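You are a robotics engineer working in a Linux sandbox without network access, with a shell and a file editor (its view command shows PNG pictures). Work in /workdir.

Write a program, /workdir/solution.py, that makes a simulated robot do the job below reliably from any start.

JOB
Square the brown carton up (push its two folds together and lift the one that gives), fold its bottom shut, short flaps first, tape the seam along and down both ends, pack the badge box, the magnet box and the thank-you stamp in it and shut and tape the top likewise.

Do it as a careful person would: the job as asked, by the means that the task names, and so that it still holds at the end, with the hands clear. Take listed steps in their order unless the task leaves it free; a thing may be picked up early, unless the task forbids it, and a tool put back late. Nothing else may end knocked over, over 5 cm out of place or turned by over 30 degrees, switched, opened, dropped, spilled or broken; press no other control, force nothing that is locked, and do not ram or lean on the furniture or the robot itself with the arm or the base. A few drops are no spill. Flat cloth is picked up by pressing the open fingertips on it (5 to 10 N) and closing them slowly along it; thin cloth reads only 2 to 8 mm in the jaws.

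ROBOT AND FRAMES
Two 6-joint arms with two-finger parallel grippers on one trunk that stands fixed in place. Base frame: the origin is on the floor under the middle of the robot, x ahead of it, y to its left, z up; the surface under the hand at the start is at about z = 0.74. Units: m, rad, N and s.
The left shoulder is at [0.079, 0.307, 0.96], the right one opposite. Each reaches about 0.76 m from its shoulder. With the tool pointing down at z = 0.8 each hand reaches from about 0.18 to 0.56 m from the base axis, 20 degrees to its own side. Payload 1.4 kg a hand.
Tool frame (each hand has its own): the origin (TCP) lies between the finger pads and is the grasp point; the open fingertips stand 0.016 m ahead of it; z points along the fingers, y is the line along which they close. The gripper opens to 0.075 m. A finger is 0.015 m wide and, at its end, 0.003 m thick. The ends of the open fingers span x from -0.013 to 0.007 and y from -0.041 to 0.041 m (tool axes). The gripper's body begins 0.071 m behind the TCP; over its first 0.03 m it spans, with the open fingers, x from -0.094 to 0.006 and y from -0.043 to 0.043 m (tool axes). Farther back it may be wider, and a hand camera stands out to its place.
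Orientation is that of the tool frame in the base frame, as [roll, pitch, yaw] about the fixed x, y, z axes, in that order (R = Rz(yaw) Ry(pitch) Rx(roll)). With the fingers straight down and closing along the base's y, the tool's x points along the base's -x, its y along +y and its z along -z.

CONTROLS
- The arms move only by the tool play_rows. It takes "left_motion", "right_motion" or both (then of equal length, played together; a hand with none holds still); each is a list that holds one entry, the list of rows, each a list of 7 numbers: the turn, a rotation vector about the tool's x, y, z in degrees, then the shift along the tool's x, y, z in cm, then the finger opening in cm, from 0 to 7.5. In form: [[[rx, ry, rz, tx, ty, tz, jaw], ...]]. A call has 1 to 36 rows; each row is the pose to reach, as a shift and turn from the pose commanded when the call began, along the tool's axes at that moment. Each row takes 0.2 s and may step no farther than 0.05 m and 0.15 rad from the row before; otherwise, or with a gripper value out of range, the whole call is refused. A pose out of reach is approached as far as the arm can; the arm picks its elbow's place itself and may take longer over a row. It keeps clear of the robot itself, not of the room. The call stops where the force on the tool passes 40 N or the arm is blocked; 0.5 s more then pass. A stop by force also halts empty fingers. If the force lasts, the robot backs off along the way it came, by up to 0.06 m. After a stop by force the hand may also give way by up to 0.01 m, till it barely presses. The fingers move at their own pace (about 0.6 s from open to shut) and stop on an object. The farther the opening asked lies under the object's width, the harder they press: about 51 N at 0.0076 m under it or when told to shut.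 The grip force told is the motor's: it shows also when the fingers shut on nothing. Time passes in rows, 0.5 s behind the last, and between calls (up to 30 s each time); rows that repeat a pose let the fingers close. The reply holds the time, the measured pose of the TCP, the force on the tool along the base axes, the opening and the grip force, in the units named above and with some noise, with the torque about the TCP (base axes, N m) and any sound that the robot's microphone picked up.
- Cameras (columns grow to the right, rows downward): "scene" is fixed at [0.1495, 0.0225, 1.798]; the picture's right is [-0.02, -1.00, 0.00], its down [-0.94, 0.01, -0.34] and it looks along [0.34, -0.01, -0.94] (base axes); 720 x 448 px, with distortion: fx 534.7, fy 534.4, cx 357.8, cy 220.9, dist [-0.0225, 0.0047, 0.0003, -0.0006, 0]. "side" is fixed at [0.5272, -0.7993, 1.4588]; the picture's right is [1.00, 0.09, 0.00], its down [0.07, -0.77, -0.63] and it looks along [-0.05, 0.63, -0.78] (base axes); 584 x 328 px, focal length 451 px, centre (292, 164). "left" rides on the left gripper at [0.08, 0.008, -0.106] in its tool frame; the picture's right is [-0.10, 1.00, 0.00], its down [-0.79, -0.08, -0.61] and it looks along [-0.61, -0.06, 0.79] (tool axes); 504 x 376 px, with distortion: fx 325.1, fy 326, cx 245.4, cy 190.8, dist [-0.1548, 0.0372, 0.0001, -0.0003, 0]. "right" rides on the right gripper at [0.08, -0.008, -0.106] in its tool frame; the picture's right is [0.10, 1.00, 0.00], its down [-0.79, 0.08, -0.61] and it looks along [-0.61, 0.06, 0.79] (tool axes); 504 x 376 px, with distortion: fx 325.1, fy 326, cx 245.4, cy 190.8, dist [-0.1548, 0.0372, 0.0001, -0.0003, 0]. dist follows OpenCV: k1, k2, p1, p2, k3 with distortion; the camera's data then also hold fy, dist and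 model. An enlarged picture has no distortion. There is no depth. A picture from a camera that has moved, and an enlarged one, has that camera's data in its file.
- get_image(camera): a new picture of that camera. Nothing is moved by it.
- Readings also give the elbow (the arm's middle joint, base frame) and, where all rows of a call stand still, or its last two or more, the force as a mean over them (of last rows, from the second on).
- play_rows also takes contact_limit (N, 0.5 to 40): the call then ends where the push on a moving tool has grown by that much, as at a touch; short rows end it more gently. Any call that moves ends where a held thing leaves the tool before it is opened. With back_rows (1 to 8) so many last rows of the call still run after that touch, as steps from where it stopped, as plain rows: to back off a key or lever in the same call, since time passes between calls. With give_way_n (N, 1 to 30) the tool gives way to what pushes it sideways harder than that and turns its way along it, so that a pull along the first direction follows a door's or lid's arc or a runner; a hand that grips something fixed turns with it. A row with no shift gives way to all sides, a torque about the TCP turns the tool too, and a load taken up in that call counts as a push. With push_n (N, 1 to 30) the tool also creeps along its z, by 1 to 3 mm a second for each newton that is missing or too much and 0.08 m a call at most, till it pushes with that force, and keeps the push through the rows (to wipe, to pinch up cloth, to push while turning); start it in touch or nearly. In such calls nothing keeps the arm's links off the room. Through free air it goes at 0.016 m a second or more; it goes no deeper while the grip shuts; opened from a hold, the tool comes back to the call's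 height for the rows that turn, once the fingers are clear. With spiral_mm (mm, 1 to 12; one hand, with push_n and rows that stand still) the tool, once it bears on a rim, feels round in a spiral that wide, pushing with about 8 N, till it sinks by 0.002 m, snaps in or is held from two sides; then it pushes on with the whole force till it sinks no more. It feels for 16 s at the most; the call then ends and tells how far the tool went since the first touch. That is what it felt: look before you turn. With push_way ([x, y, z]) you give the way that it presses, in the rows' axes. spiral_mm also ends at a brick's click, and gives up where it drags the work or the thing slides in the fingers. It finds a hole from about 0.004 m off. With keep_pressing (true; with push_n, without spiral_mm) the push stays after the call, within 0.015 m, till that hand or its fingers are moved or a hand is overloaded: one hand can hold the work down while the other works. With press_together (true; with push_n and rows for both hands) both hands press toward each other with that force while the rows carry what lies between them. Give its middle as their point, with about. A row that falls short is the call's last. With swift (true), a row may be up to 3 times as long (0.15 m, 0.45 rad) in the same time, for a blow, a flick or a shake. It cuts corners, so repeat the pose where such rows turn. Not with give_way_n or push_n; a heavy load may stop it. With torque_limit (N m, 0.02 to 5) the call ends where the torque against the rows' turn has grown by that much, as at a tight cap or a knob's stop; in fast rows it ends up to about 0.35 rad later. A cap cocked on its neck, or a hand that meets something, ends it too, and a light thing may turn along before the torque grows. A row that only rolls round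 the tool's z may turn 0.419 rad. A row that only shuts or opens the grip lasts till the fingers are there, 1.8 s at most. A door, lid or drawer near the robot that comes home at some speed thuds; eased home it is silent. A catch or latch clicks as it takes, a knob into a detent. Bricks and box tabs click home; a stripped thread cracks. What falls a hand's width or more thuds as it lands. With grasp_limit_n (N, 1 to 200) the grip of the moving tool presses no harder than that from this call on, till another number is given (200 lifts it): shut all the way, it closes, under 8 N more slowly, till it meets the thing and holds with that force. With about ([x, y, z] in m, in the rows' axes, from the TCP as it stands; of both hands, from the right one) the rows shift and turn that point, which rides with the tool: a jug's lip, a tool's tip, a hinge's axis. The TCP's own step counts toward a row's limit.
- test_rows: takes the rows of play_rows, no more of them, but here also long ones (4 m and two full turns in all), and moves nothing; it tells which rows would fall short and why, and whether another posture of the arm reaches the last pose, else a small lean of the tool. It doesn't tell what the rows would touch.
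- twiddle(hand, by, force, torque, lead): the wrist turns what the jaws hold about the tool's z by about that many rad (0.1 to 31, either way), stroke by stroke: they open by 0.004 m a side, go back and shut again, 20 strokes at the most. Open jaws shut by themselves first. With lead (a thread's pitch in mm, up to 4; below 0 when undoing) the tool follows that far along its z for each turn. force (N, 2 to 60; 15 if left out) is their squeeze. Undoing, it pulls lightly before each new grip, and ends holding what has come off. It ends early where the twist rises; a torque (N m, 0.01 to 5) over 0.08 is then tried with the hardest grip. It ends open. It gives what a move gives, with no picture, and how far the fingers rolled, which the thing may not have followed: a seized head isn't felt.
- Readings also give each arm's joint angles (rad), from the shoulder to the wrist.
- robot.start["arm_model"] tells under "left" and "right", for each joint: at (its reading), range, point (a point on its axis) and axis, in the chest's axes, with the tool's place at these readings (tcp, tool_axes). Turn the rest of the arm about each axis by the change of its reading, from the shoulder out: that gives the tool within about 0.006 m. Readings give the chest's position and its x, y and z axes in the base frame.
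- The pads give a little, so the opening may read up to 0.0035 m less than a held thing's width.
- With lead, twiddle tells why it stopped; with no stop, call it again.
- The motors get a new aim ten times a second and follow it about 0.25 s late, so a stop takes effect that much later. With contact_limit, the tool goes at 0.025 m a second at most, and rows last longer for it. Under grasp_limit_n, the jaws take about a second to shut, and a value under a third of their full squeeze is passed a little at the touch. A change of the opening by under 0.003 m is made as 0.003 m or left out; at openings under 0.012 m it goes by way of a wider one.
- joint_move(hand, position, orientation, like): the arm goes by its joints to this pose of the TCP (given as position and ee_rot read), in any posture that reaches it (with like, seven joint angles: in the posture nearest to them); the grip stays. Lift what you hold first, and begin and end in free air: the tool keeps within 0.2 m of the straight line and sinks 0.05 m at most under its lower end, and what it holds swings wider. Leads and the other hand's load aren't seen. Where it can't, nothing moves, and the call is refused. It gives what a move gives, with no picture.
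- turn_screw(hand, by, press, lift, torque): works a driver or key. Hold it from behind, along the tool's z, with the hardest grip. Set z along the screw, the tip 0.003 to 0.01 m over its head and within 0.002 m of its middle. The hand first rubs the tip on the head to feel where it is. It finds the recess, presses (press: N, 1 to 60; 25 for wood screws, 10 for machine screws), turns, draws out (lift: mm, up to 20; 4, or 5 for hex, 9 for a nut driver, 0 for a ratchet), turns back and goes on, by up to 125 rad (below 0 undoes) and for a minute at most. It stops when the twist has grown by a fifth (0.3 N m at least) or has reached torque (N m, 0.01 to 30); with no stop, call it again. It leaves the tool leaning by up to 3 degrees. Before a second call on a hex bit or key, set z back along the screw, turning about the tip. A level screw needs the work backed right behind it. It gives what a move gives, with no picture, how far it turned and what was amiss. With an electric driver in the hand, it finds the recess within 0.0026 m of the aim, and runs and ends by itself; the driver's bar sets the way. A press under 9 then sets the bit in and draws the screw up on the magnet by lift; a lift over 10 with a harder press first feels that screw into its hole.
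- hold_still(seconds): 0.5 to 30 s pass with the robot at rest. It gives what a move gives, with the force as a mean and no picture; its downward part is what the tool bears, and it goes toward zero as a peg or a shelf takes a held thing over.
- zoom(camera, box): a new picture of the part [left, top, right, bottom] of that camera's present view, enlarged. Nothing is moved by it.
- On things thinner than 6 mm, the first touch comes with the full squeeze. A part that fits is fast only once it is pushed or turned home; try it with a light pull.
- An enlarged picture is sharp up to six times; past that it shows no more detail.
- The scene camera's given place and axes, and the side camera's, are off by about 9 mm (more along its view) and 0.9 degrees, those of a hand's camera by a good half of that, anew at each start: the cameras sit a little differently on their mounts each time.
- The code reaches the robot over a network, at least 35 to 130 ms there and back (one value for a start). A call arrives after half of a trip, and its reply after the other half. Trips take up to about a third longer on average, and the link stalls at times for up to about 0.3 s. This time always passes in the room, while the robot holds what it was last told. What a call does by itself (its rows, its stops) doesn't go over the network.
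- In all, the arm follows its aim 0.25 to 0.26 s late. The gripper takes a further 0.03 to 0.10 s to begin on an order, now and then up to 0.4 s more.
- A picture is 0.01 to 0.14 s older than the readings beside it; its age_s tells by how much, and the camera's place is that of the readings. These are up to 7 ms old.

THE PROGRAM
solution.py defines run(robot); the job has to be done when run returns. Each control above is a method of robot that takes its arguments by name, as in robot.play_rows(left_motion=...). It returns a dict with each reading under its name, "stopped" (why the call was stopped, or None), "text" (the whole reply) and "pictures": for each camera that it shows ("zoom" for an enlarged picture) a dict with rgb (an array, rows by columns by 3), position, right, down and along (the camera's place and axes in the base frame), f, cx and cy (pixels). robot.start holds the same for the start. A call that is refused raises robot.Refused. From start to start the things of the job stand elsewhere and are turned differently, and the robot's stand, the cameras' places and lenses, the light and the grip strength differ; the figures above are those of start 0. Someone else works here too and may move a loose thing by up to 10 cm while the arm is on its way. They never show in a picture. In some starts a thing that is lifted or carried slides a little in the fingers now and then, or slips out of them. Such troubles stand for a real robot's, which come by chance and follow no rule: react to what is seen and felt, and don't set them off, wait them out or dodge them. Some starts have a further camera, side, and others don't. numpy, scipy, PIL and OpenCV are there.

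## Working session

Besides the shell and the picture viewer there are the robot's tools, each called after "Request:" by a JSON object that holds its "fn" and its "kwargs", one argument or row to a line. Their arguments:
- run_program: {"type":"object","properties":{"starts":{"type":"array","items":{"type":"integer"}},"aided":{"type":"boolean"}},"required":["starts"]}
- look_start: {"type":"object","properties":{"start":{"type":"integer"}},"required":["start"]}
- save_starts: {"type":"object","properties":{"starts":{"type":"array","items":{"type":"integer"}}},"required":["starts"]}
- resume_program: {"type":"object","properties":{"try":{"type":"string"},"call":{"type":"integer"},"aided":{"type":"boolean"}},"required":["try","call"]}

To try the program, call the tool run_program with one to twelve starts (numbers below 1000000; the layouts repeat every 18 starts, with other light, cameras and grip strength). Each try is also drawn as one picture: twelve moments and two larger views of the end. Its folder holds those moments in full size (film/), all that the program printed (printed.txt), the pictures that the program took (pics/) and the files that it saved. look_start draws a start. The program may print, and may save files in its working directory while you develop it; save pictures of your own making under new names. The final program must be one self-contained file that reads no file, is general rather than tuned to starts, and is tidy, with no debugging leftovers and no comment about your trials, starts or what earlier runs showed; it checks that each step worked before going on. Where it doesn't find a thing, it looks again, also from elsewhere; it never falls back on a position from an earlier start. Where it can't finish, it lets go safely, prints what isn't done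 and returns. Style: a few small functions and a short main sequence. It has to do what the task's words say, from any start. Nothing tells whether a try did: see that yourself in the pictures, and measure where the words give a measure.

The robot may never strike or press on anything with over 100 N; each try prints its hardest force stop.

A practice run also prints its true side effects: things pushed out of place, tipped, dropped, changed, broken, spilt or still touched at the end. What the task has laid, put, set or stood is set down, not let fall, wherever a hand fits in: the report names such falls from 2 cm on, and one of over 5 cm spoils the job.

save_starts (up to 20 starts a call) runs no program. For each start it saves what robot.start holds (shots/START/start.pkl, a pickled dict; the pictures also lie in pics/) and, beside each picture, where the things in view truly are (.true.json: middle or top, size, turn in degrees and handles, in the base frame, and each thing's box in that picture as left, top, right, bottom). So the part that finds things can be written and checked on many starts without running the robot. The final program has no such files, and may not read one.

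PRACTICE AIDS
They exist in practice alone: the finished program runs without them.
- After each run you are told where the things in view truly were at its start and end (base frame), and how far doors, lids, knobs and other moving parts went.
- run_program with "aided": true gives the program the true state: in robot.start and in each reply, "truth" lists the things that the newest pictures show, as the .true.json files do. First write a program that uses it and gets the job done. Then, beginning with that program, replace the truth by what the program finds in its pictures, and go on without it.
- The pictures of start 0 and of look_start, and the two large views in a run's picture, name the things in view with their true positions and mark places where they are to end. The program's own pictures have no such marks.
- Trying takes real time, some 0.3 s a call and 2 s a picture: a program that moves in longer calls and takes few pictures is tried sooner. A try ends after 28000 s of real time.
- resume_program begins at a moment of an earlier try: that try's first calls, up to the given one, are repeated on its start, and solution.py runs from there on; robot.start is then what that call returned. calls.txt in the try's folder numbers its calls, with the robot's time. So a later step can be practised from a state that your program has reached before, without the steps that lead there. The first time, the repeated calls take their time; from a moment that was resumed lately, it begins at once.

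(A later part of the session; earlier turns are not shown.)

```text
truly, parts that move: brown carton back bottom flap turns from 90 (shut) to 0 (open) degrees: 0 at the start, -21.5 to 90.5 on the way, 90 at the end; brown carton back wall turns from 90 (shut) to 0 (open) degrees: 178 at the start, 45 to 178 on the way, 92.6 at the end; brown carton front bottom flap turns from 90 (shut) to 0 (open) degrees: 0 at the start, -1.5 to 90.5 on the way, 90 at the end; brown carton left bottom flap turns from 90 (shut) to 0 (open) degrees: 0 at the start, 0 to 164.4 on the way, 92.5 at the end; brown carton left wall turns from 90 (shut) to 0 (open) degrees: 2 at the start, 2 to 135 on the way, 87.4 at the end; brown carton back top flap turns from 90 (shut) to 0 (open) degrees: 0 at the start, -1.8 to 90.5 on the way, 90.5 at the end; brown carton front top flap turns from 90 (shut) to 0 (open) degrees: 0 at the start, -1.5 to 90.5 on the way, 90.5 at the end; brown carton left top flap turns from 90 (shut) to 0 (open) degrees: 0 at the start, 0 to 164.2 on the way, 96.1 at the end
tape: stopped in row 6 (right hand): the held thing left the tool; the commanded pose is now the measured one

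start 76: the program ran to its end; ended at 842 s after 526 calls; force stops 0; side effects: none; picture: runs/126_start76/film.png
truly, at the start (base frame, m): brown carton middle [0.392, -0.045, 0.742], turned -72.0 degrees; badge box middle [0.529, 0.114, 0.755], turned -4.0 degrees; brown carton inside top [0.35, -0.059, 0.818], turned -72.0 degrees; magnet box middle [0.347, 0.152, 0.757], turned -2.0 degrees; thank-you stamp middle [0.393, 0.279, 0.752], turned 84.0 degrees; brown carton front bottom flap middle [0.307, -0.072, 0.742], turned to 0.0 degrees (shut 90.0, open 0.0); brown carton back bottom flap middle [0.353, -0.215, 0.751], turned to 0.0 degrees (shut 90.0, open 0.0); brown carton left bottom flap middle [0.3, -0.037, 0.748], turned to 0.0 degrees (shut 90.0, open 0.0); brown carton back wall middle [0.438, -0.188, 0.751], turned to 178.0 degrees (shut 90.0, open 0.0); brown carton left wall middle [0.381, -0.012, 0.748], turned to 2.0 degrees (shut 90.0, open 0.0); brown carton front top flap middle [0.477, -0.018, 0.742], turned to 0.0 degrees (shut 90.0, open 0.0); brown carton left top flap middle [0.462, 0.014, 0.748], turned to 0.0 degrees (shut 90.0, open 0.0); brown carton back top flap middle [0.522, -0.161, 0.751], turned to 0.0 degrees (shut 90.0, open 0.0); teal tape gun middle [0.397, -0.436, 0.769], turned 2.0 degrees; leaflet middle [0.705, -0.039, 0.873], turned -91.0 degrees
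truly, at the end (base frame, m): brown carton middle [0.367, 0.025, 0.792], turned 21.0 degrees; badge box middle [0.392, -0.017, 0.76], turned 27.0 degrees; brown carton inside top [0.394, -0.047, 0.748], turned 21.0 degrees; magnet box middle [0.42, -0.072, 0.763], turned 22.0 degrees; thank-you stamp middle [0.399, -0.022, 0.788], turned 22.0 degrees; teal tape gun middle [0.408, -0.443, 0.769], turned 2.0 degrees; brown carton left top flap middle [0.328, -0.071, 0.834], turned to 97.9 degrees (shut 90.0, open 0.0); brown carton back top flap middle [0.414, -0.081, 0.843], turned to 90.5 degrees (shut 90.0, open 0.0); brown carton left wall middle [0.293, -0.087, 0.792], turned to 87.4 degrees (shut 90.0, open 0.0); brown carton back wall middle [0.428, -0.116, 0.792], turned to 92.6 degrees (shut 90.0, open 0.0); brown carton front top flap middle [0.38, -0.011, 0.843], turned to 90.5 degrees (shut 90.0, open 0.0); brown carton left bottom flap middle [0.328, -0.071, 0.747], turned to 92.0 degrees (shut 90.0, open 0.0)
truly, parts that move: brown carton front bottom flap turns from 90 (shut) to 0 (open) degrees: 0 at the start, -1.3 to 90.5 on the way, 90 at the end; brown carton back bottom flap turns from 90 (shut) to 0 (open) degrees: 0 at the start, -23.5 to 90.5 on the way, 90 at the end; brown carton left bottom flap turns from 90 (shut) to 0 (open) degrees: 0 at the start, 0 to 168 on the way, 92 at the end; brown carton back wall turns from 90 (shut) to 0 (open) degrees: 178 at the start, 45 to 178 on the way, 92.6 at the end; brown carton left wall turns from 90 (shut) to 0 (open) degrees: 2 at the start, 2 to 135 on the way, 87.4 at the end; brown carton front top flap turns from 90 (shut) to 0 (open) degrees: 0 at the start, -0.8 to 90.5 on the way, 90.5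 at the end; brown carton left top flap turns from 90 (shut) to 0 (open) degrees: 0 at the start, 0 to 168.3 on the way, 97.9 at the end; brown carton back top flap turns from 90 (shut) to 0 (open) degrees: 0 at the start, -0.6 to 90.6 on the way, 90.5 at the end
square: stopped in row 9 (right hand): the arm was blocked (hand on something outside); the commanded pose is now the measured one

start 77: the program ran to its end; ended at 824 s after 514 calls; force stops 0; side effects: none; picture: runs/126_start77/film.png
truly, at the start (base frame, m): badge box middle [0.568, 0.063, 0.755], turned -179.0 degrees; brown carton inside top [0.39, -0.209, 0.818], turned -117.0 degrees; magnet box middle [0.428, 0.013, 0.757], turned 23.0 degrees; thank-you stamp middle [0.595, -0.097, 0.752], turned -149.0 degrees; brown carton front bottom flap middle [0.35, -0.189, 0.742], turned to 0.0 degrees (shut 90.0, open 0.0); brown carton back bottom flap middle [0.283, -0.323, 0.751], turned to 0.0 degrees (shut 90.0, open 0.0); brown carton left bottom flap middle [0.37, -0.16, 0.748], turned to 0.0 degrees (shut 90.0, open 0.0); brown carton back wall middle [0.362, -0.363, 0.751], turned to 178.0 degrees (shut 90.0, open 0.0); brown carton left wall middle [0.446, -0.198, 0.748], turned to 2.0 degrees (shut 90.0, open 0.0); brown carton right wall middle [0.346, -0.395, 0.744], turned to 2.0 degrees (shut 90.0, open 0.0); brown carton front top flap middle [0.509, -0.27, 0.742], turned to 0.0 degrees (shut 90.0, open 0.0); brown carton back top flap middle [0.441, -0.403, 0.751], turned to 0.0 degrees (shut 90.0, open 0.0); brown carton left top flap middle [0.521, -0.237, 0.748], turned to 0.0 degrees (shut 90.0, open 0.0)
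truly, at the end (base frame, m): brown carton middle [0.364, 0.026, 0.792], turned 19.0 degrees; badge box middle [0.391, -0.014, 0.761], turned -157.0 degrees; brown carton inside top [0.389, -0.046, 0.748], turned 19.0 degrees; magnet box middle [0.416, -0.07, 0.763], turned 19.0 degrees; thank-you stamp middle [0.396, -0.019, 0.788], turned -160.0 degrees; brown carton left top flap middle [0.322, -0.068, 0.835], turned to 96.8 degrees (shut 90.0, open 0.0); brown carton back top flap middle [0.408, -0.08, 0.843], turned to 90.5 degrees (shut 90.0, open 0.0); brown carton left wall middle [0.287, -0.083, 0.792], turned to 87.4 degrees (shut 90.0, open 0.0); brown carton back wall middle [0.421, -0.116, 0.792], turned to 92.6 degrees (shut 90.0, open 0.0); brown carton front top flap middle [0.377, -0.01, 0.843], turned to 90.5 degrees (shut 90.0, open 0.0); brown carton left bottom flap middle [0.322, -0.068, 0.748], turned to 94.1 degrees (shut 90.0, open 0.0)
truly, parts that move: brown carton front bottom flap turns from 90 (shut) to 0 (open) degrees: 0 at the start, -1.5 to 90.5 on the way, 90 at the end; brown carton back bottom flap turns from 90 (shut) to 0 (open) degrees: 0 at the start, -21 to 90.5 on the way, 90 at the end; brown carton left bottom flap turns from 90 (shut) to 0 (open) degrees: 0 at the start, 0 to 165.5 on the way, 94.1 at the end; brown carton back wall turns from 90 (shut) to 0 (open) degrees: 178 at the start, 45 to 178 on the way, 92.6 at the end; brown carton left wall turns from 90 (shut) to 0 (open) degrees: 2 at the start, 2 to 135 on the way, 87.4 at the end; brown carton right wall turns from 90 (shut) to 0 (open) degrees: 2 at the start, 2 to 135 on the way, 87.4 at the end; brown carton front top flap turns from 90 (shut) to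 0 (open) degrees: 0 at the start, -0.9 to 90.5 on the way, 90.5 at the end; brown carton back top flap turns from 90 (shut) to 0 (open) degrees: 0 at the start, -2.3 to 90.5 on the way, 90.5 at the end
```

```bash
cd /workdir && ls && cat src/5_square.py
```

```text
b.sh
c.sh
dev
fin.py
l.sh
m.py
mk.py
pics
r.py
runs
shots
solution.py
src
st.sh
start0
tl.sh
v

# ---- squaring the carton up

FLAT_PLACE = np.array([0.385, -0.075, 0.0])


def slide_flat(rig, place):
    """Slides the flat carton towards its place with a fingertip of each hand."""
    swing = np.clip(-place[2], -40 * DEG, 40 * DEG)
    way = on_table(FLAT_PLACE) - 0.045 * X * (abs(place[2]) > 35 * DEG) - on_table(place)

    def point(arm, share):
        middle = on_table(place) + way * share + max(0.335 - place[0], 0) * heading(swing * share)
        return middle + 0.105 * arm.side * cross(Z, heading(swing * (share - 0.5)))

    def finger(arm, tilt, share, height, force=0):
        push = force * (0.4 * (share > 0) * unit(point(arm, 1) - point(arm, 0)) - Z)
        return touch(point(arm, share) + height * Z, frame(lean(X - arm.side * Y, tilt), Y + arm.side * X / 3), push, 0)

    def fingers(*state):
        return {arm: finger(arm, tilt, *state) for arm, tilt in tilts.items()}

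    tilts = {arm: max((20, 28, 36, 44), key=lambda tilt: min(0.1, arm.ease([finger(arm, tilt, 0, 0.011, 3.5)])))
             for arm in rig.arms}
    rig.travel(fingers(0, 0.09))
    rig.move([fingers(0, 0.016), fingers(0, 0.011, 3.5)], step=0.02, rows=2)
    rig.move([fingers(share, 0.011, 3.5) for share in (0.25, 0.5, 0.75, 1)], step=0.015, hold=2)
    rig.move([fingers(1, 0.08)], hold=0)


def centre_flat(rig):
    """Brings the flat carton between the arms, its bottom towards the robot."""
    for slides in range(9):
        place = rig.places['carton'] = find_flat(rig)[0]
        note('flat', place)  #dev
        if (np.abs(place - FLAT_PLACE) < [0.018, 0.025, (5 if slides < 5 else 8) * DEG]).all():
            return place
        slide_flat(rig, place)
    raise Trouble('the flat carton could not be brought between the arms')


def find_lying(rig, corner):
    """The x, y and yaw of the carton on its side, and the angle of its corners."""
    x, y, yaw = rig.places['carton'][:3]
    rig.rest()
    view = rig.overview(np.array([x, y, TABLE + 0.06]), 0.62)
    fits = []
    for angle in {corner, *np.radians([2, 35, 65, 90, 110])}:
        place = search(view, lambda *place: lying_carton(*place, angle), 'brown', np.array([x, y]), 0.14,
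                       yaw + np.arange(-30, 31, 5) * DEG)[1]
        fits.append(fit([view], lying_carton, 'brown', np.r_[place, angle], [0.02, 0.02, 0.1, 0.2]))
    best = max(fits, key=lambda found: found.seen)
    note('lying', best.x, best.seen, sorted(round(f.seen, 2) for f in fits))  #dev
    check(best.seen > 0.4, 'the carton does not lie as it should')
    rig.places['carton'] = best.x[:3]
    return best.x


def bend_corners(rig, place):
    """Pushes the two folds together, lifts the right one and bends the corners as far as they go."""
    *_, yaw, corner = place
    up, left = heading(yaw), cross(Z, heading(yaw))
    pivot = on_table(place, CARD) + (WIDTH / 2 * np.cos(corner) - LENGTH / 2) * left
    level = np.zeros(2)

    def fingers(angle, force, gap=0.0, above=0.0, down=(0, 0)):
        wall_angle = min(angle, 106 * DEG)
        wall, floor = turn(-wall_angle * up) @ -left, turn((angle - wall_angle) * up) @ left
        early, late = np.interp(angle, [0.15, 0.5], [1, 0]), np.interp(angle, [0.35, 1.35], [0, 1])
        tips = np.outer(level + above, Z) + np.outer(np.multiply(gap, [1, -1]), left) + pivot + [
            (LENGTH + 0.001 + 0.004 * late) * floor + 0.006 * late * wall,
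            (WIDTH + 0.001 - 0.013 * late) * wall - 0.004 * late * left - (0.009 - 0.009 * early) * Z]
        push = force * unit(tips[1] - tips[0])
        return {rig.left: touch(tips[0], frame(lean(-left, 45) + 0.3 * late * up, left),
                                push - down[0] * Z, 0, TIP - 0.0025 * Y),
                rig.right: touch(tips[1], frame(lean(left, 4 + 18 * early + 4 * late) + 0.15 * late * up, left),
                                 -push - down[1] * Z, 0, TIP + 0.0025 * Y)}

    def folds_give(force):
        rig.move([fingers(FLAT, 7, down=(2.5, 0))], step=0.008, rows=3, hold=2)
        flat = rig.span()
        note('span', flat)  #dev
        check(abs(flat - LENGTH - WIDTH) < 0.025, 'the folds are not between the fingers')
        rig.move([fingers(8 * DEG, 10, down=(2.5, -0.7)), fingers(9 * DEG, force, down=(2.5, -0.7))], rows=3, hold=2)
        flat = rig.span()
        rig.move([fingers(16 * DEG, force, down=(2, 0)), fingers(30 * DEG, force - 4, down=(1, 0))], step=0.008)
        note('span', force, flat, rig.span())  #dev
        return flat - rig.span() > 0.005

    rig.travel(fingers(corner, 0, 0.03, 0.1))
    rig.move([fingers(corner, 0, 0.015, 0.015)], step=0.02)
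    if corner > 15 * DEG:
        rig.move([fingers(corner, 0, 0.012, 0.003), fingers(corner, 0, 0.002)], step=0.005)
    else:
        gaps = 0.009, 0.012
        rig.move([fingers(FLAT, 0, gaps, (0.003, -0.0045)), fingers(FLAT, 0, gaps, (-0.002, -0.0095), (3, 3))],
                 rows=2, hold=2)
        level += [arm.pose()[0][2] - arm.aim.p[2] - 0.002 for arm in rig.arms]
        note('level', level)  #dev
        pivot += 0.011 * left  # The leaning left finger would judder over the table, so the carton is pushed to it.
        rig.move([fingers(FLAT, 0, (0, 0.021), 0, (2, 0)), fingers(FLAT, 1, (0, -0.002), 0, (2, 0))],
                 step=0.005, rows=3)
        if not any(map(folds_give, (24, 29, 33))):
            rig.move([fingers(corner, 8), fingers(corner, 0, 0.01)], step=0.01)
            raise Trouble('the folds did not give')
    rig.move([fingers(angle * DEG, np.interp(angle, [35, 50, 70, 105], [9, 6, 4, 2]))
              for angle in range(42, 147, 8) if angle * DEG > corner + 0.05], step=0.012, hold=5)
    rig.move([fingers(angle * DEG, 1.5) for angle in range(138, 105, -8)]
             + [fingers(95 * DEG, 0), fingers(80 * DEG, 0, 0.015)], step=0.012, hold=0)
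    rig.shift({arm: 0.04 * arm.side * left + 0.04 * Z for arm in rig.arms})


def square(rig):
    """Opens the carton, and bends its corners past square until they spring back to just that."""
    place = find_lying(rig, FLAT)
    for _ in range(4):
        if place[3] < 15 * DEG:
            place[:3] = centre_flat(rig)
        if place[3] < 85 * DEG:
            bend_corners(rig, place)
            place = find_lying(rig, 85 * DEG)
    check(place[3] > 75 * DEG, 'the carton does not stay square')
```

```bash
cd /workdir && grep -n -i -B3 -A3 "blocked" runs/126_start67/log.txt | head -60; grep -n -i -B3 -A3 "blocked" runs/126_start76/log.txt | head -60; cat fin.py
```

```text
137-  span 29 0.3682710371880233 0.3690086232073779
138-#121 164s folds_give |l[390 124 736] e[1 0 -1]1d F[-3 6 4] g0 |r[400 -242 750] e[-4 10 2]2d F[-3 -4 0] g0 
139-  span 0.36668556709619615
140:#122 167s folds_give |l[390 131 731] e[1 7 -6]3d F[0 4 2] g0 |r[399 -251 762] e[-4 -1 -4]1d F[0 -2 0] g0  stopped:stopped in row 8 (right hand): the arm was blocked; the commanded pose is now the measured one
141-#123 168s folds_give |l[390 124 737] e[0 1 0]0d F[-1 1 0] g0 |r[399 -252 761] e[-4 -1 -4]1d F[0 -4 0] g0 
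142-#124 169s folds_give |l[390 124 737] e[1 1 0]0d F[0 2 0] g0 |r[398 -240 765] e[0 -1 0]0d F[1 -1 0] g0 
143:  TROUBLE square stopped in row 8 (right hand): the arm was blocked; the commanded pose is now the measured one
144-#125 170s let_go |l[391 121 741] e[1 -2 4]1d F[0 0 1] g10 |r[398 -244 764] e[0 -5 -1]1d F[0 -1 0] g0 
145-#126 172s let_go |l[391 121 741] e[1 -2 4]1d F[0 0 2] g10 |r[398 -244 764] e[0 -5 -1]1d F[0 0 0] g10 
146-#127 173s withdraw |l[392 122 742] e[1 1 1]0d F[0 0 0] g10 |r[399 -246 764] e[1 -2 0]0d F[0 0 -1] g10 
131-  span 29 0.3674961804963597 0.36807374392749403
132-#116 149s folds_give |l[392 113 738] e[5 1 0]2d F[-2 5 4] g0 |r[404 -256 747] e[-4 7 1]1d F[-2 -5 2] g0 
133-  span 0.3694117094382844
134:#117 152s folds_give |l[393 119 735] e[7 6 -4]3d F[1 3 2] g0 |r[396 -259 775] e[-12 2 11]3d F[1 -3 1] g0  stopped:stopped in row 9 (right hand): the arm was blocked (hand on something outside); the commanded pose is now the measured one
135-#118 152s folds_give |l[394 113 740] e[1 2 -1]0d F[0 2 2] g0 |r[397 -262 774] e[-11 0 9]2d F[-1 -3 -1] g0 
136-#119 153s folds_give |l[394 113 740] e[1 2 -1]0d F[-1 2 1] g0 |r[395 -251 778] e[0 -1 0]0d F[0 0 0] g0 
137:  TROUBLE square stopped in row 9 (right hand): the arm was blocked (hand on something outside); the commanded pose is now the measured one
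138-#120 155s let_go |l[394 111 743] e[1 0 2]1d F[1 0 1] g10 |r[395 -257 776] e[0 -7 -1]2d F[0 -2 0] g0 
139-#121 156s let_go |l[394 112 743] e[1 0 2]1d F[1 1 1] g10 |r[394 -262 775] e[-1 -11 -2]3d F[-1 -2 0] g10 
140-#122 158s withdraw |l[395 113 744] e[1 1 1]0d F[1 0 0] g10 |r[394 -265 775] e[0 -3 0]0d F[-1 -1 -1] g10 
#!/usr/bin/env python3
import glob,re
src=''.join(open(f).read().strip('\n')+'\n\n\n' for f in sorted(glob.glob('src/*.py')))
src='\n'.join(l for l in src.split('\n') if not l.rstrip().endswith('#dev'))
src=re.sub(r'\n{4,}','\n\n\n',src).rstrip('\n')+'\n'
compile(src,'s','exec'); assert 'note(' not in src
open('solution.py','w').write(src); print(src.count('\n'),'lines')
```

```bash
cd /workdir && sed -n 120,175p runs/126_start67/log.txt | cut -c1-220; echo ------; sed -n 116,170p runs/126_start76/log.txt | cut -c1-220
```

```text
#109 pic scene views_around
#110 pic scene find_flat
  flat [396.7 -75.1   2.2] err [0 -1] 0.1
#111 141s bend_corners |l[380 143 838] e[-8 0 -4]2d F[0 0 1] g0 |r[400 -290 843] e[-5 3 -6]1d F[-4 1 0] g0 
#112 143s bend_corners |l[383 128 755] e[-6 0 -2]1d F[1 1 1] g0 |r[404 -278 762] e[-1 0 -1]0d F[0 0 1] g0 
#113 145s bend_corners |l[381 124 737] e[-7 2 -3]1d F[-1 2 6] g0 |r[401 -276 740] e[-3 -1 2]1d F[1 -2 9] g0 
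  level [-0.005 -0.   ]
#114 147s bend_corners |l[382 125 737] e[-7 1 0]1d F[-2 2 5] g0 |r[400 -247 742] e[-4 3 -5]1d F[4 -2 -1] g0 
#115 149s folds_give |l[382 123 736] e[-7 -1 -1]1d F[-1 7 3] g0 |r[399 -243 744] e[-5 9 -4]2d F[2 -5 -2] g0 
  span 0.36597411039162486
#116 151s folds_give |l[381 123 734] e[-7 0 -2]1d F[-3 23 2] g0 |r[398 -242 764] e[-5 8 -1]2d F[2 -24 0] g0 
#117 154s folds_give |l[382 124 735] e[-7 1 -2]2d F[2 22 -1] g0 |r[403 -237 803] e[0 -6 -5]1d F[1 -22 2] g0 
  span 24 0.3670649581033001 0.36807897562158687
#118 157s folds_give |l[390 125 736] e[1 1 -1]1d F[-2 5 2] g0 |r[402 -242 748] e[-1 10 0]2d F[-2 -5 0] g0 
  span 0.36699192754691534
#119 159s folds_give |l[387 125 734] e[-2 1 -3]2d F[-4 29 0] g0 |r[399 -242 765] e[-5 8 -1]2d F[2 -27 0] g0 
#120 161s folds_give |l[387 125 734] e[-2 1 -3]1d F[2 26 -4] g0 |r[402 -237 803] e[-1 -6 -5]1d F[0 -26 3] g0 
  span 29 0.3682710371880233 0.3690086232073779
#121 164s folds_give |l[390 124 736] e[1 0 -1]1d F[-3 6 4] g0 |r[400 -242 750] e[-4 10 2]2d F[-3 -4 0] g0 
  span 0.36668556709619615
#122 167s folds_give |l[390 131 731] e[1 7 -6]3d F[0 4 2] g0 |r[399 -251 762] e[-4 -1 -4]1d F[0 -2 0] g0  stopped:stopped in row 8 (right hand): the arm was blocked; the commanded pose is now the measured one
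#123 168s folds_give |l[390 124 737] e[0 1 0]0d F[-1 1 0] g0 |r[399 -252 761] e[-4 -1 -4]1d F[0 -4 0] g0 
#124 169s folds_give |l[390 124 737] e[1 1 0]0d F[0 2 0] g0 |r[398 -240 765] e[0 -1 0]0d F[1 -1 0] g0 
  TROUBLE square stopped in row 8 (right hand): the arm was blocked; the commanded pose is now the measured one
#125 170s let_go |l[391 121 741] e[1 -2 4]1d F[0 0 1] g10 |r[398 -244 764] e[0 -5 -1]1d F[0 -1 0] g0 
#126 172s let_go |l[391 121 741] e[1 -2 4]1d F[0 0 2] g10 |r[398 -244 764] e[0 -5 -1]1d F[0 0 0] g10 
#127 173s withdraw |l[392 122 742] e[1 1 1]0d F[0 0 0] g10 |r[399 -246 764] e[1 -2 0]0d F[0 0 -1] g10 
#128 174s withdraw |l[389 135 772] e[-1 -1 -3]0d F[0 -1 -2] g10 |r[397 -251 800] e[-1 1 -3]0d F[-1 0 -2] g10 
#129 177s withdraw |l[391 138 985] e[1 2 2]1d F[-1 -1 -1] g10 |r[423 -251 1004] e[23 1 -7]5d F[-2 0 -1] g10 
#130 178s back_off |r[423 -251 1004] e[23 2 -7]5d F[-1 1 0] g10 
#131 179s back_off 
#132 pic scene find_lying
  lying [399.9 -64.3   1.2   2.2] 1.0 [0.39, 0.51, 0.51, 1.0, 1.0] true 
#133 pic scene views_around
#134 pic scene find_flat
  flat [399.7 -64.3   1.2] err [0 0] 0.1
#135 183s bend_corners |l[387 154 838] e[-8 0 -4]2d F[0 0 1] g0 |r[400 -283 844] e[-4 0 -4]1d F[-2 0 0] g0 
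#136 185s bend_corners |l[392 138 754] e[-4 0 -3]1d F[1 0 1] g0 |r[401 -268 760] e[-3 -1 -3]0d F[0 0 0] g0 
#137 186s bend_corners |l[392 135 737] e[-3 3 -3]1d F[0 2 6] g0 |r[400 -265 740] e[-4 -1 1]1d F[1 -2 8] g0 
  level [-0.005 -0.001]
#138 189s bend_corners |l[393 136 737] e[-3 2 0]1d F[-2 2 4] g0 |r[399 -238 744] e[-4 2 -3]1d F[3 -1 -2] g0 
#139 191s folds_give |l[392 134 736] e[-4 -1 -1]0d F[-3 7 4] g0 |r[398 -233 747] e[-5 8 -1]2d F[2 -4 -1] g0 
  span 0.3666666006061526
#140 193s folds_give |l[391 134 734] e[-4 0 -2]1d F[-2 22 1] g0 |r[398 -230 769] e[-5 9 3]2d F[0 -23 1] g0 
#141 195s folds_give |l[386 134 736] e[-9 -1 -2]2d F[1 22 0] g0 |r[404 -214 815] e[1 5 7]2d F[0 -20 6] g0 
  span 24 0.3661117023133801 0.3573030950448554
#142 200s bend_corners |l[391 138 748] e[-6 51 -139]1d F[2 1 -3] g0 |r[399 -45 889] e[-1 11 23]3d F[-3 -3 9] g0 
#143 204s bend_corners |l[391 102 865] e[-6 13 -22]5d F[0 5 -5] g0 |r[400 -53 890] e[0 3 24]2d F[-3 -6 11] g0 
#144 210s bend_corners |l[393 152 740] e[-3 -1 -2]1d F[-1 0 0] g0 |r[401 -131 884] e[0 2 15]2d F[1 -2 8] g0 
#145 211s bend_corners |l[400 194 786] e[5 1 3]1d F[0 0 -2] g0 |r[401 -173 907] e[-1 1 -2]1d F[0 0 -1] g0 
#146 214s rest 
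#147 pic scene find_lying
  lying [405.5   3.6   0.   70.6] 0.95 [0.35, 0.47, 0.95, 0.95, 0.95, 0.95] true C[406 5 814] el0 az-90 W70 B0/0/1/0 T0/0/0/0
#148 217s bend_corners |l[394 172 839] e[-12 -1 -8]3d F[0 -1 3] g0 |r[401 -163 962] e[-4 0 -4]2d F[-3 1 -1] g0 C[406 5 814] el0 az-90 W70 B0/0/1/0 T0/0/0/0
#149 219s bend_corners |l[399 159 758] e[-7 1 -3]1d F[0 1 1] g0 |r[404 -150 879] e[-1 -1 -2]0d F[0 -1 1] g0 C[406 5 814] el0 az-90 W70 B0/0/1/0 T0/0/0/0
#150 221s bend_corners |l[402 146 745] e[-4 1 -2]1d F[0 1 2] g0 |r[404 -137 865] e[-2 -1 -1]0d F[-2 -2 -1] g0 C[406 5 814] el0 az-90 W70 B0/0/1/0 T0/0/0/0
------
  flat [398.  -86.3   3.4] err [0 0] -0.1
#106 126s bend_corners |l[377 134 835] e[-8 3 -6]2d F[0 1 1] g0 |r[407 -304 845] e[-4 0 -4]1d F[-2 0 0] g0 
#107 128s bend_corners |l[383 118 754] e[-3 2 -3]1d F[0 0 2] g0 |r[408 -289 764] e[-1 0 0]0d F[0 -1 1] g0 
#108 130s bend_corners |l[382 112 739] e[-5 2 -1]1d F[0 2 8] g0 |r[407 -287 739] e[-3 -1 1]1d F[0 -2 8] g0 
  level [-0.003 -0.001]
#109 132s bend_corners |l[382 114 739] e[-4 1 0]1d F[-1 1 3] g0 |r[403 -259 742] e[-5 2 -4]1d F[3 -1 -1] g0 
#110 134s folds_give |l[381 112 738] e[-5 0 0]1d F[-1 7 3] g0 |r[402 -257 744] e[-6 6 -3]2d F[3 -5 -2] g0 
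  span 0.3694595500941026
#111 136s folds_give |l[382 112 737] e[-5 -1 -2]1d F[-4 23 1] g0 |r[402 -254 762] e[-6 7 -3]2d F[1 -24 -1] g0 
#112 139s folds_give |l[385 112 738] e[-1 0 -2]0d F[2 21 -4] g0 |r[404 -250 804] e[-3 -8 -3]2d F[2 -21 1] g0 
  span 24 0.36743762095623683 0.3681411012323496
#113 142s folds_give |l[390 113 738] e[3 1 -1]1d F[-4 5 5] g0 |r[404 -256 747] e[-4 7 0]1d F[-3 -6 0] g0 
  span 0.3696252874701526
#114 144s folds_give |l[388 112 737] e[2 0 -2]2d F[-2 28 1] g0 |r[402 -254 763] e[-6 7 -2]2d F[2 -28 -1] g0 
#115 146s folds_give |l[387 113 737] e[0 1 -2]1d F[1 26 -4] g0 |r[406 -249 802] e[-1 -6 -5]1d F[0 -26 2] g0 
  span 29 0.3674961804963597 0.36807374392749403
#116 149s folds_give |l[392 113 738] e[5 1 0]2d F[-2 5 4] g0 |r[404 -256 747] e[-4 7 1]1d F[-2 -5 2] g0 
  span 0.3694117094382844
#117 152s folds_give |l[393 119 735] e[7 6 -4]3d F[1 3 2] g0 |r[396 -259 775] e[-12 2 11]3d F[1 -3 1] g0  stopped:stopped in row 9 (right hand): the arm was blocked (hand on something outside); the commanded pose is now 
#118 152s folds_give |l[394 113 740] e[1 2 -1]0d F[0 2 2] g0 |r[397 -262 774] e[-11 0 9]2d F[-1 -3 -1] g0 
#119 153s folds_give |l[394 113 740] e[1 2 -1]0d F[-1 2 1] g0 |r[395 -251 778] e[0 -1 0]0d F[0 0 0] g0 
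  TROUBLE square stopped in row 9 (right hand): the arm was blocked (hand on something outside); the commanded pose is now the measured one
#120 155s let_go |l[394 111 743] e[1 0 2]1d F[1 0 1] g10 |r[395 -257 776] e[0 -7 -1]2d F[0 -2 0] g0 
#121 156s let_go |l[394 112 743] e[1 0 2]1d F[1 1 1] g10 |r[394 -262 775] e[-1 -11 -2]3d F[-1 -2 0] g10 
#122 158s withdraw |l[395 113 744] e[1 1 1]0d F[1 0 0] g10 |r[394 -265 775] e[0 -3 0]0d F[-1 -1 -1] g10 
#123 159s withdraw |l[395 127 776] e[2 1 -1]1d F[0 0 -1] g10 |r[394 -270 811] e[-2 -1 -3]1d F[0 2 0] g10 
#124 161s withdraw |l[395 126 982] e[1 0 -1]0d F[0 -1 -2] g10 |r[445 -276 1007] e[47 -7 -12]12d F[-4 1 -2] g10 q[-6 29 58 83 69 -6] dq[0 0 1 -12 0 0] sent[-6 31 57 88 69 -7] 
#125 162s back_off |r[446 -276 1007] e[47 -7 -12]12d F[-4 1 -3] g10 q[-6 29 58 83 69 -6] dq[0 0 0 -12 0 0] sent[-6 31 57 88 69 -7] 
#126 164s back_off 
#127 pic scene find_lying
  lying [395.5 -75.9  -0.2   2.6] 1.0 [0.24, 0.28, 0.31, 0.53, 1.0] true 
#128 pic scene views_around
#129 pic scene find_flat
  flat [395.6 -76.1  -0.1] err [0 0] -0.1
#130 167s bend_corners |l[390 144 836] e[-6 2 -5]2d F[1 0 0] g0 |r[390 -294 846] e[-5 0 -4]1d F[-4 1 1] g0 
#131 169s bend_corners |l[393 127 755] e[-3 0 -1]1d F[-1 1 2] g0 |r[393 -279 764] e[-2 0 -1]0d F[0 -1 1] g0 
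#132 171s bend_corners |l[393 122 739] e[-3 1 -1]1d F[0 2 6] g0 |r[392 -276 739] e[-3 0 1]1d F[1 -1 7] g0 
  level [-0.003 -0.001]
#133 173s bend_corners |l[393 123 739] e[-3 1 0]1d F[-1 1 4] g0 |r[391 -249 743] e[-4 3 -3]1d F[3 -2 -1] g0 
#134 175s folds_give |l[392 122 739] e[-4 -1 0]1d F[0 7 4] g0 |r[390 -247 744] e[-5 6 -3]2d F[2 -5 -2] g0 
  span 0.36923991932243244
#135 177s folds_give |l[391 122 737] e[-5 -1 -2]1d F[-2 24 2] g0 |r[391 -244 768] e[-4 8 3]2d F[-1 -23 2] g0 
#136 179s folds_give |l[393 122 738] e[-3 -1 -1]1d F[3 23 -2] g0 |r[393 -226 817] e[-3 6 9]2d F[-1 -20 8] g0 
  span 24 0.36649399199884547 0.35630319156377943
#137 184s bend_corners |l[394 126 753] e[-3 50 -136]1d F[2 1 -4] g0 |r[393 -70 863] e[-2 -2 -3]1d F[-3 -4 0] g0 
#138 188s bend_corners |l[392 85 877] e[-4 9 -12]3d F[-1 4 -3] g0 |r[394 -76 863] e[-2 -7 -3]2d F[-2 -5 0] g0 
#139 194s bend_corners |l[394 142 742] e[-3 1 -3]1d F[0 -1 1] g0 |r[394 -147 865] e[-2 -1 -4]1d F[2 1 0] g0 
#140 195s bend_corners |l[408 183 787] e[10 3 2]2d F[0 0 -2] g0 |r[398 -186 908] e[3 0 0]1d F[0 0 -2] g0 
#141 198s rest 
#142 pic scene find_lying
  lying [401.7   4.5  -1.5  83.4] 0.78 [0.29, 0.3, 0.73, 0.74, 0.75, 0.78] true C[401 5 818] el0 az89 W83 B0/0/0/0 T0/0/0/0
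#143 200s bend_corners |l[397 161 840] e[-8 2 -7]3d F[1 1 0] g0 |r[396 -149 967] e[-2 0 -4]1d F[-3 0 -2] g0 C[401 5 818] el0 az89 W83 B0/0/0/0 T0/0/0/0
#144 202s bend_corners |l[402 145 760] e[-3 0 -2]1d F[1 1 2] g0 |r[397 -136 885] e[-1 -2 -2]0d F[1 -1 1] g0 C[401 5 818] el0 az89 W83 B0/0/0/0 T0/0/0/0
#145 204s bend_corners |l[403 132 747] e[-2 1 -1]1d F[1 0 2] g0 |r[398 -123 870] e[0 -2 -2]0d F[-3 -2 0] g0 C[401 5 818] el0 az89 W83 B0/0/0/0 T0/0/0/0
#146 210s bend_corners |l[403 89 881] e[-1 10 -11]3d F[0 4 -1] g0 |r[395 -76 864] e[-4 -10 -3]3d F[-3 -5 -1] g0 C[402 7 880] el0 az86 W135 B0/0/0/0 T0/0/0/0
```

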